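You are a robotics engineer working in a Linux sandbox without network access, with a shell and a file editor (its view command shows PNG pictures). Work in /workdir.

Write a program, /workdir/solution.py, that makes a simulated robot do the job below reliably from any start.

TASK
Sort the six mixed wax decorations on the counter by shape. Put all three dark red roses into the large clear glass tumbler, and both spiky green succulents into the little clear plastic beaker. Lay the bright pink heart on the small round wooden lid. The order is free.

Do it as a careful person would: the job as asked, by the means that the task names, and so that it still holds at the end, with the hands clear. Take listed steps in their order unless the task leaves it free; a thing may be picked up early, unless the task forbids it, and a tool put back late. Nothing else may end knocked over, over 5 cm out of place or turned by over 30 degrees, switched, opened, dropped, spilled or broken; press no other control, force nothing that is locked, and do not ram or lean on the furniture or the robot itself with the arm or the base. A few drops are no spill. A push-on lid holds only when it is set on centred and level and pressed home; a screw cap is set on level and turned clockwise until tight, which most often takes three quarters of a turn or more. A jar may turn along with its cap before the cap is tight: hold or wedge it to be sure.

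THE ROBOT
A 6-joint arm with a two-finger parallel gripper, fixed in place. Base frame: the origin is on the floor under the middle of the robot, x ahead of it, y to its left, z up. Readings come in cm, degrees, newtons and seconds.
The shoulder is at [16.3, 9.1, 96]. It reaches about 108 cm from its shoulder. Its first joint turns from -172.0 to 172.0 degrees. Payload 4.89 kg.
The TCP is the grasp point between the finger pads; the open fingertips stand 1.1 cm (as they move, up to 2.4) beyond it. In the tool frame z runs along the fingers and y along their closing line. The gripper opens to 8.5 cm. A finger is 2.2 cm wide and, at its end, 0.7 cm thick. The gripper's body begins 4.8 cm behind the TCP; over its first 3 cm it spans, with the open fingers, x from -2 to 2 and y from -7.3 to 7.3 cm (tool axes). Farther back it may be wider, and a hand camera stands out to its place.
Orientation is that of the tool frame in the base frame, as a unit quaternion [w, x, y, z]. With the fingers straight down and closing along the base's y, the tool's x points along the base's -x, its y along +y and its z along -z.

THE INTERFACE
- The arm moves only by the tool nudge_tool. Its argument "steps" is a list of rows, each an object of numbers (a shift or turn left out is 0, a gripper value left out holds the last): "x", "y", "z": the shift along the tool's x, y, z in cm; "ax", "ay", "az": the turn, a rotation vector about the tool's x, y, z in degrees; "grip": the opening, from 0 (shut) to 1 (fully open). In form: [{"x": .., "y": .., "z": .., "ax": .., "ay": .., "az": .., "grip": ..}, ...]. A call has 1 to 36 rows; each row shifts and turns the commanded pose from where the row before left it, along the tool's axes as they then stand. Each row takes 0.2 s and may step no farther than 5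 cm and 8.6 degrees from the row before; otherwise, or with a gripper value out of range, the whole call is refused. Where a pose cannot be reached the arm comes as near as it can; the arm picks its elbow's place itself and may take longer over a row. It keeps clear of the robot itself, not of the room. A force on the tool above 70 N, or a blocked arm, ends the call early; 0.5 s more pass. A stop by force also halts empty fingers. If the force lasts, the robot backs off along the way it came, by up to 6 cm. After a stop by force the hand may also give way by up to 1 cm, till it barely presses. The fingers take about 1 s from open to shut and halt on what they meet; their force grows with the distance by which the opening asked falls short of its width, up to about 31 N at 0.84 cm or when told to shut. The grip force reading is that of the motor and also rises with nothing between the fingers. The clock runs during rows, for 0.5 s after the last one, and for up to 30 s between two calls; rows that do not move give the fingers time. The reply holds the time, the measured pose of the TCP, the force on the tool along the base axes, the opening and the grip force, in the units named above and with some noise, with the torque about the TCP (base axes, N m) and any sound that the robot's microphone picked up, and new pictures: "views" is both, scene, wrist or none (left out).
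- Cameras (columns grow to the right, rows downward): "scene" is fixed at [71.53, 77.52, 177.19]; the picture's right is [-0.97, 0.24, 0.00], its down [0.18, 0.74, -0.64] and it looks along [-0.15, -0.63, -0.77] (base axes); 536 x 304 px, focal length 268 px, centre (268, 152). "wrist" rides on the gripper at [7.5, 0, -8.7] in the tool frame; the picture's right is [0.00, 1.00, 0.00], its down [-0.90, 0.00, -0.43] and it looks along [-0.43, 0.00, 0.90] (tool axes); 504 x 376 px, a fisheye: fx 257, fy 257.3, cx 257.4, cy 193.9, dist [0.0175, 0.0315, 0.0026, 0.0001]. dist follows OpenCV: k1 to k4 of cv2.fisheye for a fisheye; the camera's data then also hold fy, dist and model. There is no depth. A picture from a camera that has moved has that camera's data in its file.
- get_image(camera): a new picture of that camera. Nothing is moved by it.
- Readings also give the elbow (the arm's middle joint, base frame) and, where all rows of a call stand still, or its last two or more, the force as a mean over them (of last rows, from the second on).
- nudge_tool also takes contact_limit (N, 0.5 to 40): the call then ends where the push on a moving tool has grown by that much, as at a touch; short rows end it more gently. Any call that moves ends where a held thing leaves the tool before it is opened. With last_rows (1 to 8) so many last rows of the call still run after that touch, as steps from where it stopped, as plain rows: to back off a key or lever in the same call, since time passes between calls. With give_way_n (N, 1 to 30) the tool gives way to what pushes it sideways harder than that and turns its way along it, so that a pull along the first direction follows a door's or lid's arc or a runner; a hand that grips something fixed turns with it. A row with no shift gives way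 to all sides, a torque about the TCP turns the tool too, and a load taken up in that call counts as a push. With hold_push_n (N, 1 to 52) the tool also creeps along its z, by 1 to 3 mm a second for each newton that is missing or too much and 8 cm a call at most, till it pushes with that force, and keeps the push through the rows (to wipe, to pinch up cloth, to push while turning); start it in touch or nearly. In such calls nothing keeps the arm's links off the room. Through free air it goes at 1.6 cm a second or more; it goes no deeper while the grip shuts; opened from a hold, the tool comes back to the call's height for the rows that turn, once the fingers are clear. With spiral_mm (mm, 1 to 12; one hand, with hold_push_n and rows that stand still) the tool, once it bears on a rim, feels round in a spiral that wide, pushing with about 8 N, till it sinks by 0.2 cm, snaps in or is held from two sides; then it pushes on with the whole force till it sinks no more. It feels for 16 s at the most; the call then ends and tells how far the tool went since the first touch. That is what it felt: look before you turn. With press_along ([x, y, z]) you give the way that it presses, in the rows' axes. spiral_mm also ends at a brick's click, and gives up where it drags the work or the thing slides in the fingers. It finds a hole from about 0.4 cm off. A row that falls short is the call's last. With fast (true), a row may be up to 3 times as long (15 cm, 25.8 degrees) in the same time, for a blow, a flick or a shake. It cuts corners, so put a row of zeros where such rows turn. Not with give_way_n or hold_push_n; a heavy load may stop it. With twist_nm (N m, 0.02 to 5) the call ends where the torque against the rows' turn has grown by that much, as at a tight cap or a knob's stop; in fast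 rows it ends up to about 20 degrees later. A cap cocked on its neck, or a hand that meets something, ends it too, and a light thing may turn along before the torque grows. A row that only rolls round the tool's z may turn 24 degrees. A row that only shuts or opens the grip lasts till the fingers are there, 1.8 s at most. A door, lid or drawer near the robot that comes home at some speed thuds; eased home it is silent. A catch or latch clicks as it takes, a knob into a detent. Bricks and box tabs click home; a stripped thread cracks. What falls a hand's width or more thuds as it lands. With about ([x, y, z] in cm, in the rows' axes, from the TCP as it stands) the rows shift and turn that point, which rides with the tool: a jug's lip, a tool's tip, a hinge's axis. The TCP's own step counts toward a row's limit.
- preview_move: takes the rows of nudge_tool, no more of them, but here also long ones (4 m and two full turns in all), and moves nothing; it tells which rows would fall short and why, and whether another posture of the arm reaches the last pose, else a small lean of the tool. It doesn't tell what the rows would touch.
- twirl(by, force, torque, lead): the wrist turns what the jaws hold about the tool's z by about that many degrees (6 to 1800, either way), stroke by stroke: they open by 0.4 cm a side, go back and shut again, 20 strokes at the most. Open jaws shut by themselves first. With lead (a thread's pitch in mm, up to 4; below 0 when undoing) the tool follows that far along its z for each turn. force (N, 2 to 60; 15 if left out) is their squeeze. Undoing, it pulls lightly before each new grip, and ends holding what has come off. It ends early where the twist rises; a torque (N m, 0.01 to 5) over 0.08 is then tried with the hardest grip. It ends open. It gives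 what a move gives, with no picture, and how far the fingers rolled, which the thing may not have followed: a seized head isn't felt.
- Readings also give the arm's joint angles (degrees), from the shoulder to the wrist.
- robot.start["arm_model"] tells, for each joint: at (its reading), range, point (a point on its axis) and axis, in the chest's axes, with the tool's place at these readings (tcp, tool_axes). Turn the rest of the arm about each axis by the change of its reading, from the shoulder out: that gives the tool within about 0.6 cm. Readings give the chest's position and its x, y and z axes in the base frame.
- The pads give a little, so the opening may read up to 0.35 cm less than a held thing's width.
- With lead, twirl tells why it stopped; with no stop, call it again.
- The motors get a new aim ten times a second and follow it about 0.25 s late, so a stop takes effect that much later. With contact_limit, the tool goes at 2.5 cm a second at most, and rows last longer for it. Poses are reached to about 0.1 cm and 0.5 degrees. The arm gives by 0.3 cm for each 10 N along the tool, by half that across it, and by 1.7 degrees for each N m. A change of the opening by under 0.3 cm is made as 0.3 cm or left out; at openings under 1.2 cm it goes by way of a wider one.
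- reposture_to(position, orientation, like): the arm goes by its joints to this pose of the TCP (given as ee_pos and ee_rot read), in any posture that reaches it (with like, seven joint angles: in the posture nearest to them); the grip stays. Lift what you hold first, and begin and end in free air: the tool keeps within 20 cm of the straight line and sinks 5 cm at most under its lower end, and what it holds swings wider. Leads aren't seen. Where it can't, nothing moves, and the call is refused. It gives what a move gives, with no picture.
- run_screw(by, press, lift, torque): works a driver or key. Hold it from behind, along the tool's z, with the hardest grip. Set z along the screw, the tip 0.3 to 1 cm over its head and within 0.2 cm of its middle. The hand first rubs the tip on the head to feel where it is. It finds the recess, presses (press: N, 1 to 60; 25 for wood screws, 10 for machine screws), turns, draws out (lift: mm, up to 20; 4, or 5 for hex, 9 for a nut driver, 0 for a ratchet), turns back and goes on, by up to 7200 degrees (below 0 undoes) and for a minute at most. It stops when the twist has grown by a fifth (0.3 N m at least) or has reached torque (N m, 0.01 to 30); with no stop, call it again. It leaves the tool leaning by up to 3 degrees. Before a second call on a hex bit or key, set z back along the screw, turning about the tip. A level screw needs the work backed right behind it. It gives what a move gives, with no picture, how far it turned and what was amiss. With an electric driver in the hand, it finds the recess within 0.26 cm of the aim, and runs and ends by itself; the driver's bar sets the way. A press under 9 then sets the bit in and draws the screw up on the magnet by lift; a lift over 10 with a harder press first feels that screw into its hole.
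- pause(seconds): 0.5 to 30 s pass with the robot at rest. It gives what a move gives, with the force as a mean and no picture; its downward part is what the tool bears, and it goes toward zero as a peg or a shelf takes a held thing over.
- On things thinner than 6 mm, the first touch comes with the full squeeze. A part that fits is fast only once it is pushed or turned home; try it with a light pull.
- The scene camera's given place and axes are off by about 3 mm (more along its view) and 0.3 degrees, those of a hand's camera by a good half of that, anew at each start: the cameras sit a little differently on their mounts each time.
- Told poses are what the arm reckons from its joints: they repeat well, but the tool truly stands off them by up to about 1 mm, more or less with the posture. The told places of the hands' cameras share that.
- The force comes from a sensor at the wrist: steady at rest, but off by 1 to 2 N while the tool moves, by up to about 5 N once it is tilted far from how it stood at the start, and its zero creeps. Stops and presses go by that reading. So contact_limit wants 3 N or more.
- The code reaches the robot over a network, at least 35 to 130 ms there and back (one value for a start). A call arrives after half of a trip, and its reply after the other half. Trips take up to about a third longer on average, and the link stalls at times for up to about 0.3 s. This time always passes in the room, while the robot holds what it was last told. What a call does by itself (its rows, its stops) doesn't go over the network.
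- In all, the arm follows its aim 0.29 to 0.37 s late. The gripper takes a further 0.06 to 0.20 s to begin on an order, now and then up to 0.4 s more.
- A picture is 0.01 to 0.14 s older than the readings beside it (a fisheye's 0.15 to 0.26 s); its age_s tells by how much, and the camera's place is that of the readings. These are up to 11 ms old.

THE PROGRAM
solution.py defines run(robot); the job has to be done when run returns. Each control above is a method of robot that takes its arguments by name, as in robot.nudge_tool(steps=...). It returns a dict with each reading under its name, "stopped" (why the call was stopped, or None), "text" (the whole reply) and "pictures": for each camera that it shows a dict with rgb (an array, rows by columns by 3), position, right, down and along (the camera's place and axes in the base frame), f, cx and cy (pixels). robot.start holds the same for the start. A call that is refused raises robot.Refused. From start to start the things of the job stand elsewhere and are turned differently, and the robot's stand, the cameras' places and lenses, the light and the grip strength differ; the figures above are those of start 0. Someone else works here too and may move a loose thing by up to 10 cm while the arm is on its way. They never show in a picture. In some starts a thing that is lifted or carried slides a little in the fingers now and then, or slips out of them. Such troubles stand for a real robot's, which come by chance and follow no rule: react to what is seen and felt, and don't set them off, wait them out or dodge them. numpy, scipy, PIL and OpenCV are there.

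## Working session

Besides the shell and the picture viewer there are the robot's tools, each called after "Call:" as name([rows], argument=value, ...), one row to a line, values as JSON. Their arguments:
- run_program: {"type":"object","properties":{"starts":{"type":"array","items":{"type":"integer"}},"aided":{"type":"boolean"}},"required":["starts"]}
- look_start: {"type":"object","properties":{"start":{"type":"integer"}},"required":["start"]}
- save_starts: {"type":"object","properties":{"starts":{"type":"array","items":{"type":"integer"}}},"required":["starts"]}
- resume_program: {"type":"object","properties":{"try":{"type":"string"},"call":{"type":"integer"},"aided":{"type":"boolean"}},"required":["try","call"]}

Start 0 reads:
time: 0.0
ee_pos: [36.21, -13.93, 130.76]
ee_rot: [0.0, 0.0, 1.0, 0.0]
contact_force: [0.0, 0.0, 0.0]
moment: [0.0, 0.0, 0.0]
finger_gap: 8.52
gripper_force: 0.0
joint angles: [-48.5, -19.1, 0.0, 80.5, 61.3, 90.0, -48.5]
elbow: [-2.71, 10.9, 136.11]
chest position: [-0.0, 0.02, 96.01]
chest axes: [[1.0, -0.0002, 0.0], [0.0002, 1.0, 0.0], [0.0, 0.0, 1.0]]
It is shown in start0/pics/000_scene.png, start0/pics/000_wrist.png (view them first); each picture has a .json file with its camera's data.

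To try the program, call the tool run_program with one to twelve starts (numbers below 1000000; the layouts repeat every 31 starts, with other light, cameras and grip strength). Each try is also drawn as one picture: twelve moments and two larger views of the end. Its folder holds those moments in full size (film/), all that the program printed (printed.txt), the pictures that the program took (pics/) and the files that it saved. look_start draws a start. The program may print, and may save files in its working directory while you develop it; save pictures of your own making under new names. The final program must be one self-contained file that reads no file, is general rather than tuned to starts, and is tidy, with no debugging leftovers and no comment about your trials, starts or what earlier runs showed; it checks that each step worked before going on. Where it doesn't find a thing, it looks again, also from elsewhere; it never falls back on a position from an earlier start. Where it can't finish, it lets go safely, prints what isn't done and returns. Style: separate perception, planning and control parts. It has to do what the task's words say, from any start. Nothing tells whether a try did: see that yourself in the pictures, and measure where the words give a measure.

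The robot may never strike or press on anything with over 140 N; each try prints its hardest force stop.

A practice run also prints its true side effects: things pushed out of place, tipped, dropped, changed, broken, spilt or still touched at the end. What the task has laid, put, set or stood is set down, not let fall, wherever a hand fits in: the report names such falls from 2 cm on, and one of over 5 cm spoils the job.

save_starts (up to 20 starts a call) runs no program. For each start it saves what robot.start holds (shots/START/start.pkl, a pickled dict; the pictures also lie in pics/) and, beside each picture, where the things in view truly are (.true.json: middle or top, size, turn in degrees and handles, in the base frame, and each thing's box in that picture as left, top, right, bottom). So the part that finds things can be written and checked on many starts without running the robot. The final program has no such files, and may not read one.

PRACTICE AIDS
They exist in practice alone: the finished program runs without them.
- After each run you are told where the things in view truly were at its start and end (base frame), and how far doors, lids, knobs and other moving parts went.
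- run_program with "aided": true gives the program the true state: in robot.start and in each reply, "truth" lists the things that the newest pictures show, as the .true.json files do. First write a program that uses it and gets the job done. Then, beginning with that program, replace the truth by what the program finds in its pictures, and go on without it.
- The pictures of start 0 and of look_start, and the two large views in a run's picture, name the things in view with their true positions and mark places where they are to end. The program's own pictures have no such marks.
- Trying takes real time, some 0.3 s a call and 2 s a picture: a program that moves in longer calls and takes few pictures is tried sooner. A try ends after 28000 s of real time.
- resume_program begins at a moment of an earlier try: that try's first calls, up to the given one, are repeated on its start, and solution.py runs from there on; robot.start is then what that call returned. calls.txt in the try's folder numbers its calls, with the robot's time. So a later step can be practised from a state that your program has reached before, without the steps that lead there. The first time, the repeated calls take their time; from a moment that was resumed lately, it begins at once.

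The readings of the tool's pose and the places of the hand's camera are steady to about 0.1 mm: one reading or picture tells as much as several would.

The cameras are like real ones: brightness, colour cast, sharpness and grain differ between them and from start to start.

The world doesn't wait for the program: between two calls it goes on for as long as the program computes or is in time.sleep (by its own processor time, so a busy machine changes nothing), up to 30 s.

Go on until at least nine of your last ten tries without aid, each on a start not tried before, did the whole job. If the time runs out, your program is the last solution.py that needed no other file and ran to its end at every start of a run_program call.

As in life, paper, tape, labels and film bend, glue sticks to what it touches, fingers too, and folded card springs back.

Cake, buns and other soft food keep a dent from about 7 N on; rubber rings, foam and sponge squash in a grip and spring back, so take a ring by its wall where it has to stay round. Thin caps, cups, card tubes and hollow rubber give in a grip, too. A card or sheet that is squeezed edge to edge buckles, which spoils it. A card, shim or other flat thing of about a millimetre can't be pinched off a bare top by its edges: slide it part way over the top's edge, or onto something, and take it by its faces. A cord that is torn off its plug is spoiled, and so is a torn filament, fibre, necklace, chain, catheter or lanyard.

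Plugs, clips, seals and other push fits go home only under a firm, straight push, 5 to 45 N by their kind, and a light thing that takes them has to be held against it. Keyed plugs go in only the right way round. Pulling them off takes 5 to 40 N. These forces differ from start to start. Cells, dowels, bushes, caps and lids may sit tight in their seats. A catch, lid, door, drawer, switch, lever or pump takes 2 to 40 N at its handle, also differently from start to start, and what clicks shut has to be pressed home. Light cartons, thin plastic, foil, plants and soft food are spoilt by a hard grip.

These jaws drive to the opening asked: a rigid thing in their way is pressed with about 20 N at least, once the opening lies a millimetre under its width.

```bash
cd /workdir; ls -laR . | head -50; cat start0/pics/*.json; nproc; free -g; python3 -c "import cv2, scipy, numpy, PIL; print(cv2.__version__, scipy.__version__, numpy.__version__, PIL.__version__)"; pip list 2>/dev/null
```

```text
.:
total 16
drwxr-xr-x  4 agent agent 4096 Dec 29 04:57 .
drwxr-xr-x 22 root  root  4096 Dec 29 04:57 ..
drwxr-xr-x  2 agent agent 4096 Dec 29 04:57 pics
drwxr-xr-x  3 agent agent 4096 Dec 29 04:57 start0

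./pics:
total 8
drwxr-xr-x 2 agent agent 4096 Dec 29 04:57 .
drwxr-xr-x 4 agent agent 4096 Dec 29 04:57 ..

./start0:
total 12
drwxr-xr-x 3 agent agent 4096 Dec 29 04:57 .
drwxr-xr-x 4 agent agent 4096 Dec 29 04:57 ..
drwxr-xr-x 2 agent agent 4096 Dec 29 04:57 pics

./start0/pics:
total 532
drwxr-xr-x 2 agent agent   4096 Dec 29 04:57 .
drwxr-xr-x 3 agent agent   4096 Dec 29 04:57 ..
-rw-r--r-- 1 agent agent    196 Jan  1  1970 000_scene.json
-rw-r--r-- 1 agent agent 243243 Jan  1  1970 000_scene.png
-rw-r--r-- 1 agent agent    270 Jan  1  1970 000_wrist.json
-rw-r--r-- 1 agent agent 279647 Jan  1  1970 000_wrist.png
{"position": [71.53, 77.52, 177.19], "right": [-0.9709, 0.2397, 0.0], "down": [0.1834, 0.7428, -0.6439], "along": [-0.1543, -0.6251, -0.7651], "f": 268.0, "cx": 268.0, "cy": 152.0, "age_s": 0.072}{"position": [28.75, -13.85, 139.53], "right": [-0.0013, 1.0, -0.0003], "down": [0.9025, 0.0013, 0.4305], "along": [0.4305, 0.0002, -0.9025], "f": 257.0, "cx": 257.4, "cy": 193.9, "fy": 257.3, "dist": [0.0175, 0.0315, 0.0026, 0.0001], "model": "fisheye", "age_s": 0.234}2
               total        used        free      shared  buff/cache   available
Mem:               3           0           3           0           0           3
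Swap:              0           0           0
4.12.0 1.16.1 2.3.5 12.3.0
```

View /workdir/start0/pics/000_scene.png

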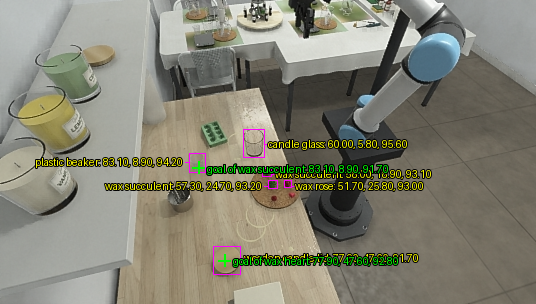

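View /workdir/start0/pics/000_wrist.png

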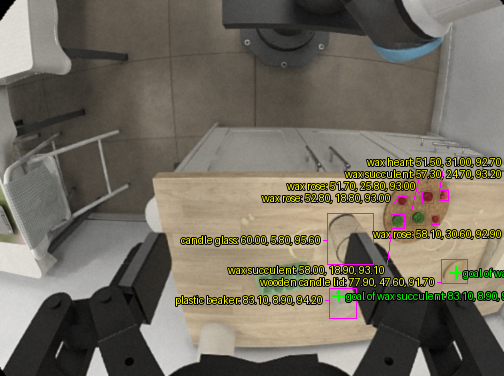

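Call:
save_starts(starts=[0,1,2,3,4,5,6,7,8,9,10,11,12,13,14,15,16,17,18,19])

```text
shots/0: start.pkl, pics/000_scene.true.json, pics/000_wrist.true.json
shots/1: start.pkl, pics/000_scene.true.json, pics/000_wrist.true.json
shots/2: start.pkl, pics/000_scene.true.json, pics/000_wrist.true.json
shots/3: start.pkl, pics/000_scene.true.json, pics/000_wrist.true.json
shots/4: start.pkl, pics/000_scene.true.json, pics/000_wrist.true.json
shots/5: start.pkl, pics/000_scene.true.json, pics/000_wrist.true.json
shots/6: start.pkl, pics/000_scene.true.json, pics/000_wrist.true.json
shots/7: start.pkl, pics/000_scene.true.json, pics/000_wrist.true.json
shots/8: start.pkl, pics/000_scene.true.json, pics/000_wrist.true.json
shots/9: start.pkl, pics/000_scene.true.json, pics/000_wrist.true.json
shots/10: start.pkl, pics/000_scene.true.json, pics/000_wrist.true.json
shots/11: start.pkl, pics/000_scene.true.json, pics/000_wrist.true.json
shots/12: start.pkl, pics/000_scene.true.json, pics/000_wrist.true.json
shots/13: start.pkl, pics/000_scene.true.json, pics/000_wrist.true.json
shots/14: start.pkl, pics/000_scene.true.json, pics/000_wrist.true.json
shots/15: start.pkl, pics/000_scene.true.json, pics/000_wrist.true.json
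shots/16: start.pkl, pics/000_scene.true.json, pics/000_wrist.true.json
shots/17: start.pkl, pics/000_scene.true.json, pics/000_wrist.true.json
shots/18: start.pkl, pics/000_scene.true.json, pics/000_wrist.true.json
shots/19: start.pkl, pics/000_scene.true.json, pics/000_wrist.true.json
```

```bash
cd /workdir; ls -R shots/0; cat shots/0/pics/*.true.json; python3 -c "
import pickle
s=pickle.load(open('shots/0/start.pkl','rb'))
for k,v in s.items():
    if k=='pictures':
        for c,p in v.items(): print(c,{a:(b if a!='rgb' else b.shape) for a,b in p.items()})
    else: print(k,repr(v))
"
```

```text
shots/0:
pics
start.pkl

shots/0/pics:
000_scene.json
000_scene.png
000_scene.true.json
000_wrist.json
000_wrist.png
000_wrist.true.json
{"time_s": 0.0, "things": [{"name": "wax rose", "centre": [51.7, 25.8, 93.0], "size": [3.0, 3.0, 2.1], "yaw": -1.0, "tilt": 0, "foot_top_z": [92.0, 94.1], "box": [284, 180, 291, 187]}, {"name": "candle glass", "centre": [60.0, 5.8, 95.6], "size": [8.0, 7.8, 9.1], "yaw": 169.0, "tilt": 0, "foot_top_z": [91.0, 100.1], "box": [243, 129, 264, 157]}, {"name": "wax rose", "centre": [52.8, 18.8, 93.0], "size": [2.4, 2.4, 2.0], "yaw": -98.0, "tilt": 0, "foot_top_z": [92.0, 94.0]}, {"name": "wax rose", "centre": [58.1, 30.6, 92.9], "size": [2.4, 2.4, 1.8], "yaw": 126.0, "tilt": 0, "foot_top_z": [92.0, 93.8]}, {"name": "wax succulent", "centre": [57.3, 24.7, 93.2], "size": [3.4, 3.4, 2.4], "yaw": -97.0, "tilt": 0, "foot_top_z": [92.0, 94.4], "box": [268, 180, 277, 188]}, {"name": "plastic beaker", "centre": [83.1, 8.9, 94.2], "size": [5.4, 5.4, 6.3], "yaw": -72.0, "tilt": 0, "foot_top_z": [91.0, 97.3], "box": [189, 153, 205, 172]}, {"name": "wax succulent", "centre": [58.0, 18.9, 93.1], "size": [3.3, 3.3, 2.3], "yaw": 140.0, "tilt": 0, "foot_top_z":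 [92.0, 94.3], "box": [262, 168, 271, 176]}, {"name": "wax heart", "centre": [51.5, 31.0, 92.7], "size": [2.5, 2.5, 1.4], "yaw": 162.0, "tilt": 0, "foot_top_z": [92.0, 93.4]}, {"name": "wooden candle lid", "centre": [77.9, 47.6, 91.7], "size": [8.4, 8.4, 1.5], "yaw": 13.0, "tilt": 0, "foot_top_z": [91.0, 92.5], "box": [213, 246, 240, 274]}]}{"time_s": 0.0, "things": [{"name": "wax rose", "centre": [51.7, 25.8, 93.0], "size": [3.0, 3.0, 2.1], "yaw": -1.0, "tilt": 0, "foot_top_z": [92.0, 94.1], "box": [422, 191, 433, 203]}, {"name": "candle glass", "centre": [60.0, 5.8, 95.6], "size": [8.0, 7.8, 9.1], "yaw": 169.0, "tilt": 0, "foot_top_z": [91.0, 100.1], "box": [327, 213, 373, 264]}, {"name": "wax rose", "centre": [52.8, 18.8, 93.0], "size": [2.4, 2.4, 2.0], "yaw": -98.0, "tilt": 0, "foot_top_z": [92.0, 94.0], "box": [397, 196, 407, 205]}, {"name": "wax rose", "centre": [58.1, 30.6, 92.9], "size": [2.4, 2.4, 1.8], "yaw": 126.0, "tilt": 0, "foot_top_z": [92.0, 93.8], "box": [431, 215, 439, 224]}, {"name": "wax succulent", "centre": [57.3, 24.7, 93.2], "size": [3.4, 3.4, 2.4], "yaw": -97.0, "tilt": 0, "foot_top_z": [92.0, 94.4], "box": [411, 211, 425, 225]}, {"name": "plastic beaker", "centre": [83.1, 8.9, 94.2], "size": [5.4, 5.4, 6.3], "yaw": -72.0, "tilt": 0, "foot_top_z": [91.0, 97.3], "box": [329, 288, 356, 318]}, {"name": "wax succulent", "centre": [58.0, 18.9, 93.1], "size": [3.3, 3.3, 2.3], "yaw": 140.0, "tilt": 0, "foot_top_z": [92.0, 94.3], "box": [391, 214, 404, 228]}, {"name": "wax heart", "centre": [51.5, 31.0, 92.7], "size": [2.5, 2.5, 1.4], "yaw": 162.0, "tilt": 0, "foot_top_z": [92.0, 93.4], "box": [439, 190, 448, 200]}, {"name": "wooden candle lid", "centre": [77.9, 47.6, 91.7], "size": [8.4, 8.4, 1.5], "yaw": 13.0, "tilt": 0, "foot_top_z": [91.0, 92.5], "box":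 [441, 259, 467, 283]}]}stopped None
text 'time: 0.0\nee_pos: [36.21, -13.93, 130.76]\nee_rot: [0.0, 0.0, 1.0, 0.0]\ncontact_force: [0.0, 0.0, 0.0]\nmoment: [0.0, 0.0, 0.0]\nfinger_gap: 8.52\ngripper_force: 0.0\njoint angles: [-48.5, -19.1, 0.0, 80.5, 61.3, 90.0, -48.5]\nelbow: [-2.71, 10.9, 136.11]\nchest position: [-0.0, 0.02, 96.01]\nchest axes: [[1.0, -0.0002, 0.0], [0.0002, 1.0, 0.0], [0.0, 0.0, 1.0]]'
time 0.0
ee_pos [36.21, -13.93, 130.76]
ee_rot [0.0, 0.0, 1.0, 0.0]
contact_force [0.0, 0.0, 0.0]
moment [0.0, 0.0, 0.0]
finger_gap 8.52
gripper_force 0.0
joint angles [-48.5, -19.1, 0.0, 80.5, 61.3, 90.0, -48.5]
elbow [-2.71, 10.9, 136.11]
chest position [-0.0, 0.02, 96.01]
chest axes [[1.0, -0.0002, 0.0], [0.0002, 1.0, 0.0], [0.0, 0.0, 1.0]]
scene {'position': array([ 71.53,  77.52, 177.19]), 'right': array([-0.9709,  0.2397,  0.    ]), 'down': array([ 0.1834,  0.7428, -0.6439]), 'along': array([-0.1543, -0.6251, -0.7651]), 'f': 268.0, 'cx': 268.0, 'cy': 152.0, 'age_s': 0.072, 'rgb': (304, 536, 3)}
wrist {'position': array([ 28.75, -13.85, 139.53]), 'right': array([-1.3e-03,  1.0e+00, -3.0e-04]), 'down': array([0.9025, 0.0013, 0.4305]), 'along': array([ 4.305e-01,  2.000e-04, -9.025e-01]), 'f': 257.0, 'cx': 257.4, 'cy': 193.9, 'fy': 257.3, 'dist': array([0.0175, 0.0315, 0.0026, 0.0001]), 'model': 'fisheye', 'age_s': 0.234, 'rgb': (376, 504, 3)}
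arm_model {'at': [-48.49, -19.14, 0.0, 80.45, 61.29, 89.97, -48.51], 'range': [[-170.0, 170.0], [-95.0, 112.0], [0.0, 0.0], [2.0, 164.0], [-66.0, 273.0], [-170.0, 170.0], [-175.0, 175.0]], 'point': [[6.0, 0.0, 0.0], [16.33, 9.15, 0.0], [16.33, 9.15, 0.0], [-2.71, 10.9, 40.15], [20.08, -14.85, 58.97], [29.59, -6.43, 58.97], [36.21, -13.92, 48.97]], 'axis': [[0.0, 0.0, 1.0], [0.7489, 0.6627, 0.0], [0.0, 0.0, 0.0], [0.7489, 0.6627, 0.0], [-0.7489, -0.6627, 0.0], [-0.6627, 0.7489, 0.0004], [0.0001, 0.0006, -1.0]], 'slides': [False, False, False, False, False, False, False], 'tcp': [36.22, -13.91, 34.76], 'tool_axes': [[-1.0, -0.0003, -0.0001], [-0.0003, 1.0, 0.0006], [0.0001, 0.0006, -1.0]]}
```

Call:
save_starts(starts=[20,21,22,23,24,25,26,27,28,29,30,31,32,33,34,35,36,37,38,39])

```text
shots/20: start.pkl, pics/000_scene.true.json, pics/000_wrist.true.json
shots/21: start.pkl, pics/000_scene.true.json, pics/000_wrist.true.json
shots/22: start.pkl, pics/000_scene.true.json, pics/000_wrist.true.json
shots/23: start.pkl, pics/000_scene.true.json, pics/000_wrist.true.json
shots/24: start.pkl, pics/000_scene.true.json, pics/000_wrist.true.json
shots/25: start.pkl, pics/000_scene.true.json, pics/000_wrist.true.json
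shots/26: start.pkl, pics/000_scene.true.json, pics/000_wrist.true.json
shots/27: start.pkl, pics/000_scene.true.json, pics/000_wrist.true.json
shots/28: start.pkl, pics/000_scene.true.json, pics/000_wrist.true.json
shots/29: start.pkl, pics/000_scene.true.json, pics/000_wrist.true.json
shots/30: start.pkl, pics/000_scene.true.json, pics/000_wrist.true.json
shots/31: start.pkl, pics/000_scene.true.json, pics/000_wrist.true.json
shots/32: start.pkl, pics/000_scene.true.json, pics/000_wrist.true.json
shots/33: start.pkl, pics/000_scene.true.json, pics/000_wrist.true.json
shots/34: start.pkl, pics/000_scene.true.json, pics/000_wrist.true.json
shots/35: start.pkl, pics/000_scene.true.json, pics/000_wrist.true.json
shots/36: start.pkl, pics/000_scene.true.json, pics/000_wrist.true.json
shots/37: start.pkl, pics/000_scene.true.json, pics/000_wrist.true.json
shots/38: start.pkl, pics/000_scene.true.json, pics/000_wrist.true.json
shots/39: start.pkl, pics/000_scene.true.json, pics/000_wrist.true.json
```

```bash
cd /workdir; cat > /tmp/summ.py <<'E'
import pickle, json, glob, numpy as np
for i in range(40):
    try: s=pickle.load(open(f'shots/{i}/start.pkl','rb'))
    except Exception as e: continue
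    T={}
    for c in ('scene','wrist'):
        for t in json.load(open(f'shots/{i}/pics/000_{c}.true.json'))['things']:
            T[(t['name'],tuple(t['centre']))]=t
    print(i, s['ee_pos'], s['ee_rot'], s['chest position'], 'cam', s['pictures']['scene']['position'], s['pictures']['scene']['along'], s['pictures']['scene']['f'], s['pictures']['scene']['rgb'].shape, s['pictures']['wrist']['f'],s['pictures']['wrist']['rgb'].shape)
    for k in sorted(T):
        t=T[k]; print('     ',t['name'],t['centre'],t['size'],t['yaw'],t['tilt'],t['foot_top_z'])
E
python3 /tmp/summ.py | head -220
```

```text
0 [36.21, -13.93, 130.76] [0.0, 0.0, 1.0, 0.0] [-0.0, 0.02, 96.01] cam [ 71.53  77.52 177.19] [-0.1543 -0.6251 -0.7651] 268.0 (304, 536, 3) 257.0 (376, 504, 3)
      candle glass [60.0, 5.8, 95.6] [8.0, 7.8, 9.1] 169.0 0 [91.0, 100.1]
      plastic beaker [83.1, 8.9, 94.2] [5.4, 5.4, 6.3] -72.0 0 [91.0, 97.3]
      wax heart [51.5, 31.0, 92.7] [2.5, 2.5, 1.4] 162.0 0 [92.0, 93.4]
      wax rose [51.7, 25.8, 93.0] [3.0, 3.0, 2.1] -1.0 0 [92.0, 94.1]
      wax rose [52.8, 18.8, 93.0] [2.4, 2.4, 2.0] -98.0 0 [92.0, 94.0]
      wax rose [58.1, 30.6, 92.9] [2.4, 2.4, 1.8] 126.0 0 [92.0, 93.8]
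      wax succulent [57.3, 24.7, 93.2] [3.4, 3.4, 2.4] -97.0 0 [92.0, 94.4]
      wax succulent [58.0, 18.9, 93.1] [3.3, 3.3, 2.3] 140.0 0 [92.0, 94.3]
      wooden candle lid [77.9, 47.6, 91.7] [8.4, 8.4, 1.5] 13.0 0 [91.0, 92.5]
1 [38.22, 6.73, 131.11] [0.0, 0.0, 1.0, 0.0] [-0.01, -0.0, 96.01] cam [ 49.87 -41.47 161.59] [ 0.0555  0.7396 -0.6708] 336.4 (304, 536, 3) 257.0 (376, 504, 3)
      candle glass [68.5, 0.7, 95.6] [8.0, 7.8, 9.1] -2.0 0 [91.0, 100.1]
      plastic beaker [54.4, -3.5, 94.2] [5.4, 5.4, 6.3] -156.0 0 [91.0, 97.3]
      wax heart [58.5, 28.8, 92.7] [2.5, 2.5, 1.4] -2.0 0 [92.0, 93.4]
      wax rose [54.1, 31.1, 92.9] [2.4, 2.4, 1.8] 57.0 0 [92.0, 93.8]
      wax rose [59.5, 37.5, 93.0] [3.0, 3.0, 2.1] 58.0 0 [92.0, 94.1]
      wax rose [64.1, 24.4, 93.0] [2.4, 2.4, 2.0] -90.0 0 [92.0, 94.0]
      wax succulent [57.7, 24.4, 93.2] [3.4, 3.4, 2.4] -90.0 0 [92.0, 94.4]
      wax succulent [64.6, 28.8, 93.1] [3.3, 3.3, 2.3] 98.0 0 [92.0, 94.3]
      wooden candle lid [68.8, 53.9, 91.7] [8.4, 8.4, 1.5] -17.0 0 [91.0, 92.5]
2 [35.12, 16.56, 131.86] [0.001, 0.001, 1.0, 0.001] [0.0, 0.01, 96.0] cam [ 92.5  -19.48 184.51] [-0.351   0.3711 -0.8597] 320.2 (304, 536, 3) 257.0 (376, 504, 3)
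      candle glass [52.3, -10.5, 95.6] [8.0, 7.8, 9.1] -13.0 0 [91.0, 100.1]
      plastic beaker [81.8, -8.7, 94.2] [5.4, 5.4, 6.3] 136.0 0 [91.0, 97.3]
      wax heart [62.8, 8.1, 92.7] [2.5, 2.5, 1.4] 84.0 0 [92.0, 93.4]
      wax rose [58.5, 9.3, 93.0] [3.0, 3.0, 2.1] -90.0 0 [92.0, 94.1]
      wax rose [61.9, 14.2, 93.0] [2.4, 2.4, 2.0] -67.0 0 [92.0, 94.0]
      wax rose [68.2, 14.9, 92.9] [2.4, 2.4, 1.8] -90.0 0 [92.0, 93.8]
      wax succulent [66.0, 3.0, 93.2] [3.4, 3.4, 2.4] -115.0 0 [92.0, 94.4]
      wax succulent [68.3, 10.0, 93.1] [3.3, 3.3, 2.3] -178.0 0 [92.0, 94.3]
      wooden candle lid [64.3, 50.9, 91.7] [8.4, 8.4, 1.5] 2.0 0 [91.0, 92.5]
3 [47.47, 8.07, 125.85] [0.0, -0.001, 1.0, -0.001] [0.0, -0.02, 95.98] cam [ 60.43 -49.02 165.44] [ 0.0578  0.6962 -0.7155] 340.4 (304, 536, 3) 257.0 (376, 504, 3)
      candle glass [63.4, -14.1, 95.6] [8.0, 7.8, 9.1] -128.0 0 [91.0, 100.1]
      number two cork trivet [70.0, 13.0, 91.5] [19.0, 19.0, 1.0] -90.0 0 [91.0, 92.0]
      plastic beaker [90.9, 1.5, 94.2] [5.4, 5.4, 6.3] -54.0 0 [91.0, 97.3]
      wax heart [64.6, 19.0, 92.7] [2.5, 2.5, 1.4] 172.0 0 [92.0, 93.4]
      wax rose [63.5, 13.0, 93.0] [3.0, 3.0, 2.1] -90.0 0 [92.0, 94.1]
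      wax rose [70.2, 16.6, 92.9] [2.4, 2.4, 1.8] 115.0 0 [92.0, 93.8]
      wax rose [73.2, 7.4, 93.0] [2.4, 2.4, 2.0] -90.0 0 [92.0, 94.0]
      wax succulent [68.3, 9.2, 93.2] [3.4, 3.4, 2.4] -169.0 0 [92.0, 94.4]
      wax succulent [76.5, 13.0, 93.1] [3.3, 3.3, 2.3] -90.0 0 [92.0, 94.3]
      wooden candle lid [59.6, 40.1, 91.7] [8.4, 8.4, 1.5] -172.0 0 [91.0, 92.5]
4 [37.96, -8.07, 131.85] [0.001, -0.001, 1.0, -0.001] [0.01, 0.02, 96.02] cam [ 22.13  51.35 188.38] [ 0.3879 -0.2798 -0.8782] 357.2 (304, 536, 3) 257.0 (376, 504, 3)
      candle glass [73.1, -24.9, 95.6] [8.0, 7.8, 9.1] 119.0 0 [91.0, 100.1]
      plastic beaker [85.6, 6.5, 94.2] [5.4, 5.4, 6.3] 145.0 0 [91.0, 97.3]
      wax heart [65.3, 20.6, 92.7] [2.5, 2.5, 1.4] -170.0 0 [92.0, 93.4]
      wax rose [71.7, 10.5, 93.0] [3.0, 3.0, 2.1] 167.0 0 [92.0, 94.1]
      wax rose [73.8, 21.0, 92.9] [2.4, 2.4, 1.8] 149.0 0 [92.0, 93.8]
      wax rose [76.3, 15.8, 93.0] [2.4, 2.4, 2.0] 21.0 0 [92.0, 94.0]
      wax succulent [66.8, 10.3, 93.2] [3.4, 3.4, 2.4] -90.0 0 [92.0, 94.4]
      wax succulent [71.2, 15.4, 93.1] [3.3, 3.3, 2.3] -87.0 0 [92.0, 94.3]
      wooden candle lid [59.1, 52.5, 91.7] [8.4, 8.4, 1.5] -145.0 0 [91.0, 92.5]
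5 [23.3, 31.11, 131.89] [0.001, 0.001, 1.0, 0.001] [-0.0, -0.0, 95.99] cam [ 91.79 -23.93 165.73] [-0.3923  0.6558 -0.6451] 378.4 (304, 536, 3) 257.0 (376, 504, 3)
      candle glass [60.1, 13.7, 95.6] [8.0, 7.8, 9.1] 120.0 0 [91.0, 100.1]
      plastic beaker [84.7, 27.8, 94.2] [5.4, 5.4, 6.3] 130.0 0 [91.0, 97.3]
      wax heart [61.2, 34.4, 92.7] [2.5, 2.5, 1.4] 111.0 0 [92.0, 93.4]
      wax rose [58.2, 30.0, 93.0] [3.0, 3.0, 2.1] -90.0 0 [92.0, 94.1]
      wax rose [67.4, 35.8, 92.9] [2.4, 2.4, 1.8] 167.0 0 [92.0, 93.8]
      wax rose [67.9, 24.4, 93.0] [2.4, 2.4, 2.0] -90.0 0 [92.0, 94.0]
      wax succulent [63.4, 24.2, 93.2] [3.4, 3.4, 2.4] -81.0 0 [92.0, 94.4]
      wax succulent [69.1, 29.8, 93.1] [3.3, 3.3, 2.3] 170.0 0 [92.0, 94.3]
      wooden candle lid [82.6, 45.0, 91.7] [8.4, 8.4, 1.5] 66.0 0 [91.0, 92.5]
6 [45.61, -13.13, 125.48] [0.002, 0.001, 1.0, -0.001] [0.0, -0.01, 95.99] cam [ -3.37  73.97 166.6 ] [ 0.6445 -0.41   -0.6454] 417.6 (304, 536, 3) 257.0 (376, 504, 3)
      candle glass [73.3, 10.7, 95.6] [8.0, 7.8, 9.1] -166.0 0 [91.0, 100.1]
      plastic beaker [77.0, -11.7, 94.2] [5.4, 5.4, 6.3] 167.0 0 [91.0, 97.3]
      wax heart [71.8, 35.6, 92.7] [2.5, 2.5, 1.4] -90.0 0 [92.0, 93.4]
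      wax rose [69.9, 29.3, 93.0] [3.0, 3.0, 2.1] -69.0 0 [92.0, 94.1]
      wax rose [74.6, 30.7, 93.0] [2.4, 2.4, 2.0] 97.0 0 [92.0, 94.0]
      wax rose [76.2, 36.0, 92.9] [2.4, 2.4, 1.8] -116.0 0 [92.0, 93.8]
      wax succulent [71.8, 24.4, 93.2] [3.4, 3.4, 2.4] -90.0 0 [92.0, 94.4]
      wax succulent [80.5, 30.1, 93.1] [3.3, 3.3, 2.3] 167.0 0 [92.0, 94.3]
      wooden candle lid [64.1, 73.9, 91.7] [8.4, 8.4, 1.5] -103.0 0 [91.0, 92.5]
7 [28.57, 37.89, 125.08] [0.001, 0.0, 1.0, 0.001] [0.01, -0.0, 96.01] cam [ 68.01  73.62 168.65] [-0.2098 -0.5593 -0.802 ] 344.2 (304, 536, 3) 257.0 (376, 504, 3)
      candle glass [60.8, -4.9, 95.6] [8.0, 7.8, 9.1] -21.0 0 [91.0, 100.1]
      plastic beaker [79.6, 23.9, 94.2] [5.4, 5.4, 6.3] 171.0 0 [91.0, 97.3]
      wax heart [63.1, 25.4, 92.7] [2.5, 2.5, 1.4] 154.0 0 [92.0, 93.4]
      wax rose [56.1, 20.0, 93.0] [3.0, 3.0, 2.1] -90.0 0 [92.0, 94.1]
      wax rose [62.1, 20.3, 92.9] [2.4, 2.4, 1.8] -141.0 0 [92.0, 93.8]
      wax rose [67.1, 14.3, 93.0] [2.4, 2.4, 2.0] 159.0 0 [92.0, 94.0]
      wax succulent [61.0, 13.8, 93.2] [3.4, 3.4, 2.4] 140.0 0 [92.0, 94.4]
      wax succulent [68.6, 21.7, 93.1] [3.3, 3.3, 2.3] -30.0 0 [92.0, 94.3]
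      wooden candle lid [62.5, 47.1, 91.7] [8.4, 8.4, 1.5] -163.0 0 [91.0, 92.5]
8 [38.77, -2.0, 130.11] [0.0, 0.0, 1.0, 0.0] [0.01, 0.0, 95.98] cam [ 35.22 -51.58 165.39] [ 0.3789  0.6472 -0.6615] 333.7 (304, 536, 3) 257.0 (376, 504, 3)
      candle glass [70.8, -22.9, 95.6] [8.0, 7.8, 9.1] -74.0 0 [91.0, 100.1]
      plastic beaker [92.4, 7.9, 94.2] [5.4, 5.4, 6.3] -140.0 0 [91.0, 97.3]
      wax heart [71.9, 30.6, 92.7] [2.5, 2.5, 1.4] -90.0 0 [92.0, 93.4]
      wax rose [71.5, 25.1, 93.0] [3.0, 3.0, 2.1] 127.0 0 [92.0, 94.1]
      wax rose [77.4, 21.7, 93.0] [2.4, 2.4, 2.0] -44.0 0 [92.0, 94.0]
      wax succulent [71.9, 19.4, 93.2] [3.4, 3.4, 2.4] -90.0 0 [92.0, 94.4]
      wax succulent [78.7, 26.3, 93.1] [3.3, 3.3, 2.3] 2.0 0 [92.0, 94.3]
      wooden candle lid [79.0, 50.9, 91.7] [8.4, 8.4, 1.5] -77.0 0 [91.0, 92.5]
9 [45.54, 13.19, 123.05] [0.0, 0.001, 1.0, 0.0] [-0.01, -0.01, 96.0] cam [ 98.92  43.5  173.81] [-0.4117 -0.3787 -0.8289] 384.5 (304, 536, 3) 257.0 (376, 504, 3)
      candle glass [71.7, -8.5, 95.6] [8.0, 7.8, 9.1] 93.0 0 [91.0, 100.1]
      number two cork trivet [70.0, 11.9, 91.5] [19.0, 19.0, 1.0] -90.0 0 [91.0, 92.0]
      plastic beaker [76.6, -19.0, 94.2] [5.4, 5.4, 6.3] 82.0 0 [91.0, 97.3]
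      wax heart [66.8, 17.5, 92.7] [2.5, 2.5, 1.4] -90.0 0 [92.0, 93.4]
      wax rose [67.2, 12.9, 93.0] [3.0, 3.0, 2.1] 170.0 0 [92.0, 94.1]
      wax rose [70.8, 17.7, 92.9] [2.4, 2.4, 1.8] -2.0 0 [92.0, 93.8]
      wax rose [75.7, 7.0, 93.0] [2.4, 2.4, 2.0] -121.0 0 [92.0, 94.0]
      wax succulent [68.4, 4.9, 93.2] [3.4, 3.4, 2.4] -150.0 0 [92.0, 94.4]
      wax succulent [76.5, 11.9, 93.1] [3.3, 3.3, 2.3] -90.0 0 [92.0, 94.3]
      wooden candle lid [73.0, 35.7, 91.7] [8.4, 8.4, 1.5] 154.0 0 [91.0, 92.5]
10 [31.97, 21.86, 127.02] [0.003, -0.002, 1.0, 0.0] [0.0, -0.0, 95.99] cam [ 61.35 -53.74 178.18] [ 0.0328  0.6517 -0.7577] 317.1 (304, 536, 3) 257.0 (376, 504, 3)
      candle glass [87.6, -22.5, 95.6] [8.0, 7.8, 9.1] -7.0 0 [91.0, 100.1]
      plastic beaker [84.9, 0.1, 94.2] [5.4, 5.4, 6.3] -64.0 0 [91.0, 97.3]
      wax heart [81.0, 27.0, 92.7] [2.5, 2.5, 1.4] -85.0 0 [92.0, 93.4]
      wax rose [73.4, 20.0, 93.0] [3.0, 3.0, 2.1] -90.0 0 [92.0, 94.1]
      wax rose [78.5, 19.8, 92.9] [2.4, 2.4, 1.8] 146.0 0 [92.0, 93.8]
      wax rose [82.9, 12.8, 93.0] [2.4, 2.4, 2.0] -56.0 0 [92.0, 94.0]
      wax succulent [76.7, 14.4, 93.2] [3.4, 3.4, 2.4] -90.0 0 [92.0, 94.4]
      wax succulent [85.4, 20.5, 93.1] [3.3, 3.3, 2.3] 43.0 0 [92.0, 94.3]
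      wooden candle lid [67.7, 50.3, 91.7] [8.4, 8.4, 1.5] 81.0 0 [91.0, 92.5]
11 [39.19, 33.17, 124.38] [0.0, 0.001, 1.0, 0.001] [-0.02, -0.02, 95.99] cam [ 40.76  60.8  171.11] [ 0.3408 -0.5316 -0.7754] 417.6 (304, 536, 3) 257.0 (376, 504, 3)
      candle glass [76.0, -18.0, 95.6] [8.0, 7.8, 9.1] 50.0 0 [91.0, 100.1]
      plastic beaker [65.8, -19.6, 94.2] [5.4, 5.4, 6.3] -86.0 0 [91.0, 97.3]
      wax heart [73.1, 10.6, 92.7] [2.5, 2.5, 1.4] 98.0 0 [92.0, 93.4]
      wax rose [73.8, 17.6, 93.0] [3.0, 3.0, 2.1] -5.0 0 [92.0, 94.1]
      wax rose [78.2, 5.8, 93.0] [2.4, 2.4, 2.0] -90.0 0 [92.0, 94.0]
      wax rose [80.2, 15.7, 92.9] [2.4, 2.4, 1.8] -97.0 0 [92.0, 93.8]
      wax succulent [71.8, 5.8, 93.2] [3.4, 3.4, 2.4] -90.0 0 [92.0, 94.4]
      wax succulent [81.5, 11.4, 93.1] [3.3, 3.3, 2.3] -90.0 0 [92.0, 94.3]
      wooden candle lid [82.4, 37.8, 91.7] [8.4, 8.4, 1.5] 102.0 0 [91.0, 92.5]
12 [20.45, 39.57, 123.67] [0.0, 0.0, 1.0, 0.0] [-0.0, 0.0, 96.0] cam [ 72.94 -21.93 181.91] [-0.1546  0.5046 -0.8494] 266.2 (304, 536, 3) 257.0 (376, 504, 3)
      candle glass [78.3, -3.3, 95.6] [8.0, 7.8, 9.1] 95.0 0 [91.0, 100.1]
      plastic beaker [91.0, 15.9, 94.2] [5.4, 5.4, 6.3] 150.0 0 [91.0, 97.3]
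      wax heart [64.2, 27.4, 92.7] [2.5, 2.5, 1.4] 36.0 0 [92.0, 93.4]
      wax rose [64.2, 21.1, 93.0] [3.0, 3.0, 2.1] -39.0 0 [92.0, 94.1]
      wax rose [67.6, 32.2, 92.9] [2.4, 2.4, 1.8] 68.0 0 [92.0, 93.8]
      wax rose [69.0, 18.1, 93.0] [2.4, 2.4, 2.0] 176.0 0 [92.0, 94.0]
      wax succulent [69.8, 25.9, 93.2] [3.4, 3.4, 2.4] -90.0 0 [92.0, 94.4]
      wax succulent [76.5, 25.2, 93.1] [3.3, 3.3, 2.3] -90.0 0 [92.0, 94.3]
      wooden candle lid [66.3, 70.2, 91.7] [8.4, 8.4, 1.5] -85.0 0 [91.0, 92.5]
13 [49.58, -26.23, 122.51] [0.001, 0.0, 1.0, -0.001] [-0.0, -0.01, 96.0] cam [ 70.11 -53.34 164.15] [-0.1668  0.7617 -0.6262] 417.6 (304, 536, 3) 257.0 (376, 504, 3)
      candle glass [57.2, -1.8, 95.6] [8.0, 7.8, 9.1] -19.0 0 [91.0, 100.1]
      plastic beaker [66.6, 4.8, 94.2] [5.4, 5.4, 6.3] 84.0 0 [91.0, 97.3]
      wax heart [64.8, 28.5, 92.7] [2.5, 2.5, 1.4] 5.0 0 [92.0, 93.4]
      wax rose [67.3, 20.4, 93.0] [3.0, 3.0, 2.1] -164.0 0 [92.0, 94.1]
      wax rose [74.0, 30.6, 92.9] [2.4, 2.4, 1.8] -90.0 0 [92.0, 93.8]
      wax rose [76.5, 19.6, 93.0] [2.4, 2.4, 2.0] 156.0 0 [92.0, 94.0]
      wax succulent [72.3, 25.4, 93.2] [3.4, 3.4, 2.4] 6.0 0 [92.0, 94.4]
      wax succulent [77.3, 25.0, 93.1] [3.3, 3.3, 2.3] -90.0 0 [92.0, 94.3]
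      wooden candle lid [63.7, 42.3, 91.7] [8.4, 8.4, 1.5] -163.0 0 [91.0, 92.5]
14 [44.39, -13.25, 125.73] [-0.001, 0.0, 1.0, 0.0] [0.0, -0.02, 95.98] cam [ 21.23  53.37 159.09] [ 0.4544 -0.5912 -0.6663] 414.4 (304, 536, 3) 257.0 (376, 504, 3)
      candle glass [56.0, -22.3, 95.6] [8.0, 7.8, 9.1] -153.0 0 [91.0, 100.1]
      number two cork trivet [65.0, 1.2, 91.5] [19.0, 19.0, 1.0] -90.0 0 [91.0, 92.0]
      plastic beaker [71.7, -20.3, 94.2] [5.4, 5.4, 6.3] 73.0 0 [91.0, 97.3]
      wax heart [59.9, 2.8, 92.7] [2.5, 2.5, 1.4] -138.0 0 [92.0, 93.4]
      wax rose [64.8, 1.8, 93.0] [3.0, 3.0, 2.1] 98.0 0 [92.0, 94.1]
      wax rose [68.2, -4.4, 93.0] [2.4, 2.4, 2.0] -90.0 0 [92.0, 94.0]
      wax rose [68.2, 6.8, 92.9] [2.4, 2.4, 1.8] -90.0 0 [92.0, 93.8]
      wax succulent [61.8, -4.4, 93.2] [3.4, 3.4, 2.4] -90.0 0 [92.0, 94.4]
      wax succulent [71.2, 2.3, 93.1] [3.3, 3.3, 2.3] 77.0 0 [92.0, 94.3]
      wooden candle lid [67.7, 26.6, 91.7] [8.4, 8.4, 1.5] -31.0 0 [91.0, 92.5]
15 [35.54, 31.37, 124.76] [0.0, 0.0, 1.0, 0.0] [0.02, 0.01, 96.0] cam [ 14.16  69.75 162.83] [ 0.592  -0.4299 -0.6817] 417.6 (304, 536, 3) 257.0 (376, 504, 3)
      candle glass [70.1, 9.3, 95.6] [8.0, 7.8, 9.1] -174.0 0 [91.0, 100.1]
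      plastic beaker [86.0, 15.1, 94.2] [5.4, 5.4, 6.3] -1.0 0 [91.0, 97.3]
      wax heart [68.6, 37.2, 92.7] [2.5, 2.5, 1.4] -39.0 0 [92.0, 93.4]
      wax rose [66.0, 31.2, 93.0] [3.0, 3.0, 2.1] -152.0 0 [92.0, 94.1]
      wax rose [73.2, 25.0, 93.0] [2.4, 2.4, 2.0] -90.0 0 [92.0, 94.0]
      wax rose [73.2, 36.2, 92.9] [2.4, 2.4, 1.8] -90.0 0 [92.0, 93.8]
      wax succulent [66.8, 25.0, 93.2] [3.4, 3.4, 2.4] -90.0 0 [92.0, 94.4]
      wax succulent [71.5, 31.4, 93.1] [3.3, 3.3, 2.3] 118.0 0 [92.0, 94.3]
      wooden candle lid [69.1, 57.1, 91.7] [8.4, 8.4, 1.5] 124.0 0 [91.0, 92.5]
16 [56.01, 0.35, 121.99] [0.001, 0.0, 1.0, 0.0] [0.01, 0.01, 95.99] cam [ 87.82  73.79 148.47] [-0.4114 -0.7047 -0.5781] 401.4 (304, 536, 3) 257.0 (376, 504, 3)
      candle glass [68.3, 0.2, 95.6] [8.0, 7.8, 9.1] -98.0 0 [91.0, 100.1]
      number two cork trivet [70.0, 17.5, 91.5] [19.0, 19.0, 1.0] -90.0 0 [91.0, 92.0]
      plastic beaker [68.4, -11.2, 94.2] [5.4, 5.4, 6.3] 124.0 0 [91.0, 97.3]
      wax heart [71.9, 22.2, 92.7] [2.5, 2.5, 1.4] -60.0 0 [92.0, 93.4]
      wax rose [66.0, 18.5, 93.0] [3.0, 3.0, 2.1] 9.0 0 [92.0, 94.1]
      wax rose [71.8, 16.2, 92.9] [2.4, 2.4, 1.8] -127.0 0 [92.0, 93.8]
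      wax rose [72.6, 10.2, 93.0] [2.4, 2.4, 2.0] 0.0 0 [92.0, 94.0]
      wax succulent [63.9, 12.9, 93.2] [3.4, 3.4, 2.4] -88.0 0 [92.0, 94.4]
      wax succulent [77.1, 17.6, 93.1] [3.3, 3.3, 2.3] -156.0 0 [92.0, 94.3]
      wooden candle lid [61.6, 36.3, 91.7] [8.4, 8.4, 1.5] -30.0 0 [91.0, 92.5]
17 [38.07, -7.5, 131.33] [0.001, 0.0, 1.0, 0.0] [0.0, 0.01, 96.0] cam [ 42.03  70.24 179.24] [ 0.3157 -0.5136 -0.7978] 417.6 (304, 536, 3) 257.0 (376, 504, 3)
      candle glass [60.5, 22.1, 95.6] [8.0, 7.8, 9.1] -97.0 0 [91.0, 100.1]
      plastic beaker [73.8, -1.1, 94.2] [5.4, 5.4, 6.3] 169.0 0 [91.0, 97.3]
      wax heart [80.9, 30.6, 92.7] [2.5, 2.5, 1.4] 157.0 0 [92.0, 93.4]
      wax rose [70.0, 25.5, 93.0] [3.0, 3.0, 2.1] -142.0 0 [92.0, 94.1]
      wax rose [74.5, 30.3, 93.0] [2.4, 2.4, 2.0] 84.0 0 [92.0, 94.0]
      wax rose [77.7, 26.5, 92.9] [2.4, 2.4, 1.8] -4.0 0 [92.0, 93.8]
      wax succulent [72.4, 19.4, 93.2] [3.4, 3.4, 2.4] -90.0 0 [92.0, 94.4]
      wax succulent [79.3, 20.2, 93.1] [3.3, 3.3, 2.3] 103.0 0 [92.0, 94.3]
      wooden candle lid [87.6, 40.8, 91.7] [8.4, 8.4, 1.5] 167.0 0 [91.0, 92.5]
18 [47.32, 3.11, 122.79] [0.0, 0.001, 1.0, 0.0] [0.0, -0.01, 96.01] cam [ 12.59  55.73 172.27] [ 0.5913 -0.2979 -0.7494] 417.6 (304, 536, 3) 257.0 (376, 504, 3)
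      candle glass [71.2, -14.8, 95.6] [8.0, 7.8, 9.1] -27.0 0 [91.0, 100.1]
      plastic beaker [87.2, 15.3, 94.2] [5.4, 5.4, 6.3] -178.0 0 [91.0, 97.3]
      wax heart [66.8, 37.5, 92.7] [2.5, 2.5, 1.4] -90.0 0 [92.0, 93.4]
      wax rose [65.9, 31.2, 93.0] [3.0, 3.0, 2.1] -118.0 0 [92.0, 94.1]
      wax rose [73.2, 26.3, 93.0] [2.4, 2.4, 2.0] -90.0 0 [92.0, 94.0]
      wax rose [73.2, 37.5, 92.9] [2.4, 2.4, 1.8] -90.0 0 [92.0, 93.8]
      wax succulent [66.8, 26.3, 93.2] [3.4, 3.4, 2.4] -90.0 0 [92.0, 94.4]
      wax succulent [76.5, 31.9, 93.1] [3.3, 3.3, 2.3] -90.0 0 [92.0, 94.3]
      wooden candle lid [70.8, 60.0, 91.7] [8.4, 8.4, 1.5] -80.0 0 [91.0, 92.5]
19 [49.08, 16.11, 122.52] [0.0, 0.0, 1.0, 0.0] [0.0, 0.0, 96.0] cam [ 76.19 -20.13 169.66] [-0.1658  0.5222 -0.8365] 331.9 (304, 536, 3) 257.0 (376, 504, 3)
      candle glass [71.9, 1.1, 95.6] [8.0, 7.8, 9.1] -5.0 0 [91.0, 100.1]
      number two cork trivet [73.9, 30.0, 91.5] [19.0, 19.0, 1.0] -90.0 0 [91.0, 92.0]
      plastic beaker [79.1, 11.0, 94.2] [5.4, 5.4, 6.3] 142.0 0 [91.0, 97.3]
      wax heart [70.7, 35.6, 92.7] [2.5, 2.5, 1.4] -90.0 0 [92.0, 93.4]
      wax rose [67.4, 30.0, 93.0] [3.0, 3.0, 2.1] -90.0 0 [92.0, 94.1]
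      wax rose [77.4, 28.0, 93.0] [2.4, 2.4, 2.0] -171.0 0 [92.0, 94.0]
      wax rose [78.3, 34.4, 92.9] [2.4, 2.4, 1.8] 102.0 0 [92.0, 93.8]
      wax succulent [70.7, 24.4, 93.2] [3.4, 3.4, 2.4] -90.0 0 [92.0, 94.4]
      wax succulent [72.4, 30.3, 93.1] [3.3, 3.3, 2.3] 105.0 0 [92.0, 94.3]
      wooden candle lid [75.3, 46.3, 91.7] [8.4, 8.4, 1.5] 64.0 0 [91.0, 92.5]
20 [38.46, -5.2, 131.82] [0.0, 0.0, 1.0, 0.001] [-0.0, -0.0, 95.99] cam [ 93.86 -20.53 186.28] [-0.4018  0.3595 -0.8422] 321.8 (304, 536, 3) 257.0 (376, 504, 3)
      candle glass [63.2, -14.5, 95.6] [8.0, 7.8, 9.1] 33.0 0 [91.0, 100.1]
      plastic beaker [79.6, 17.3, 94.2] [5.4, 5.4, 6.3] 97.0 0 [91.0, 97.3]
      wax heart [66.6, 32.5, 92.7] [2.5, 2.5, 1.4] 23.0 0 [92.0, 93.4]
      wax rose [62.0, 33.6, 93.0] [3.0, 3.0, 2.1] 89.0 0 [92.0, 94.1]
      wax rose [65.7, 38.9, 92.9] [2.4, 2.4, 1.8] 110.0 0 [92.0, 93.8]
      wax rose [66.5, 26.7, 93.0] [2.4, 2.4, 2.0] -120.0 0 [92.0, 94.0]
      wax succulent [61.8, 27.4, 93.2] [3.4, 3.4, 2.4] -90.0 0 [92.0, 94.4]
      wax succulent [71.5, 33.0, 93.1] [3.3, 3.3, 2.3] -90.0 0 [92.0, 94.3]
      wooden candle lid [58.2, 63.3, 91.7] [8.4, 8.4, 1.5] -160.0 0 [91.0, 92.5]
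21 [46.08, -2.13, 127.82] [0.0, -0.001, 1.0, 0.0] [-0.01, -0.0, 96.01] cam [-48.21 -44.7  199.43] [ 0.6952  0.0609 -0.7162] 417.6 (304, 536, 3) 257.0 (376, 504, 3)
      candle glass [31.5, -48.6, 95.6] [8.0, 7.8, 9.1] -137.0 0 [91.0, 100.1]
      plastic beaker [18.4, -68.7, 94.2] [5.4, 5.4, 6.3] 137.0 0 [91.0, 97.3]
      wax heart [48.1, -33.1, 92.7] [2.5, 2.5, 1.4] -135.0 0 [92.0, 93.4]
      wax rose [44.1, -38.4, 93.0] [2.4, 2.4, 2.0] 52.0 0 [92.0, 94.0]
      wax rose [45.6, -47.0, 93.0] [3.0, 3.0, 2.1] 40.0 0 [92.0, 94.1]Traceback (most recent call last):
  File "/tmp/summ.py", line 11, in <module>
    t=T[k]; print('     ',t['name'],t['centre'],t['size'],t['yaw'],t['tilt'],t['foot_top_z'])
            ~~~~~^^^^^^^^^^^^^^^^^^^^^^^^^^^^^^^^^^^^^^^^^^^^^^^^^^^^^^^^^^^^^^^^^^^^^^^^^^^^
BrokenPipeError: [Errno 32] Broken pipe
```

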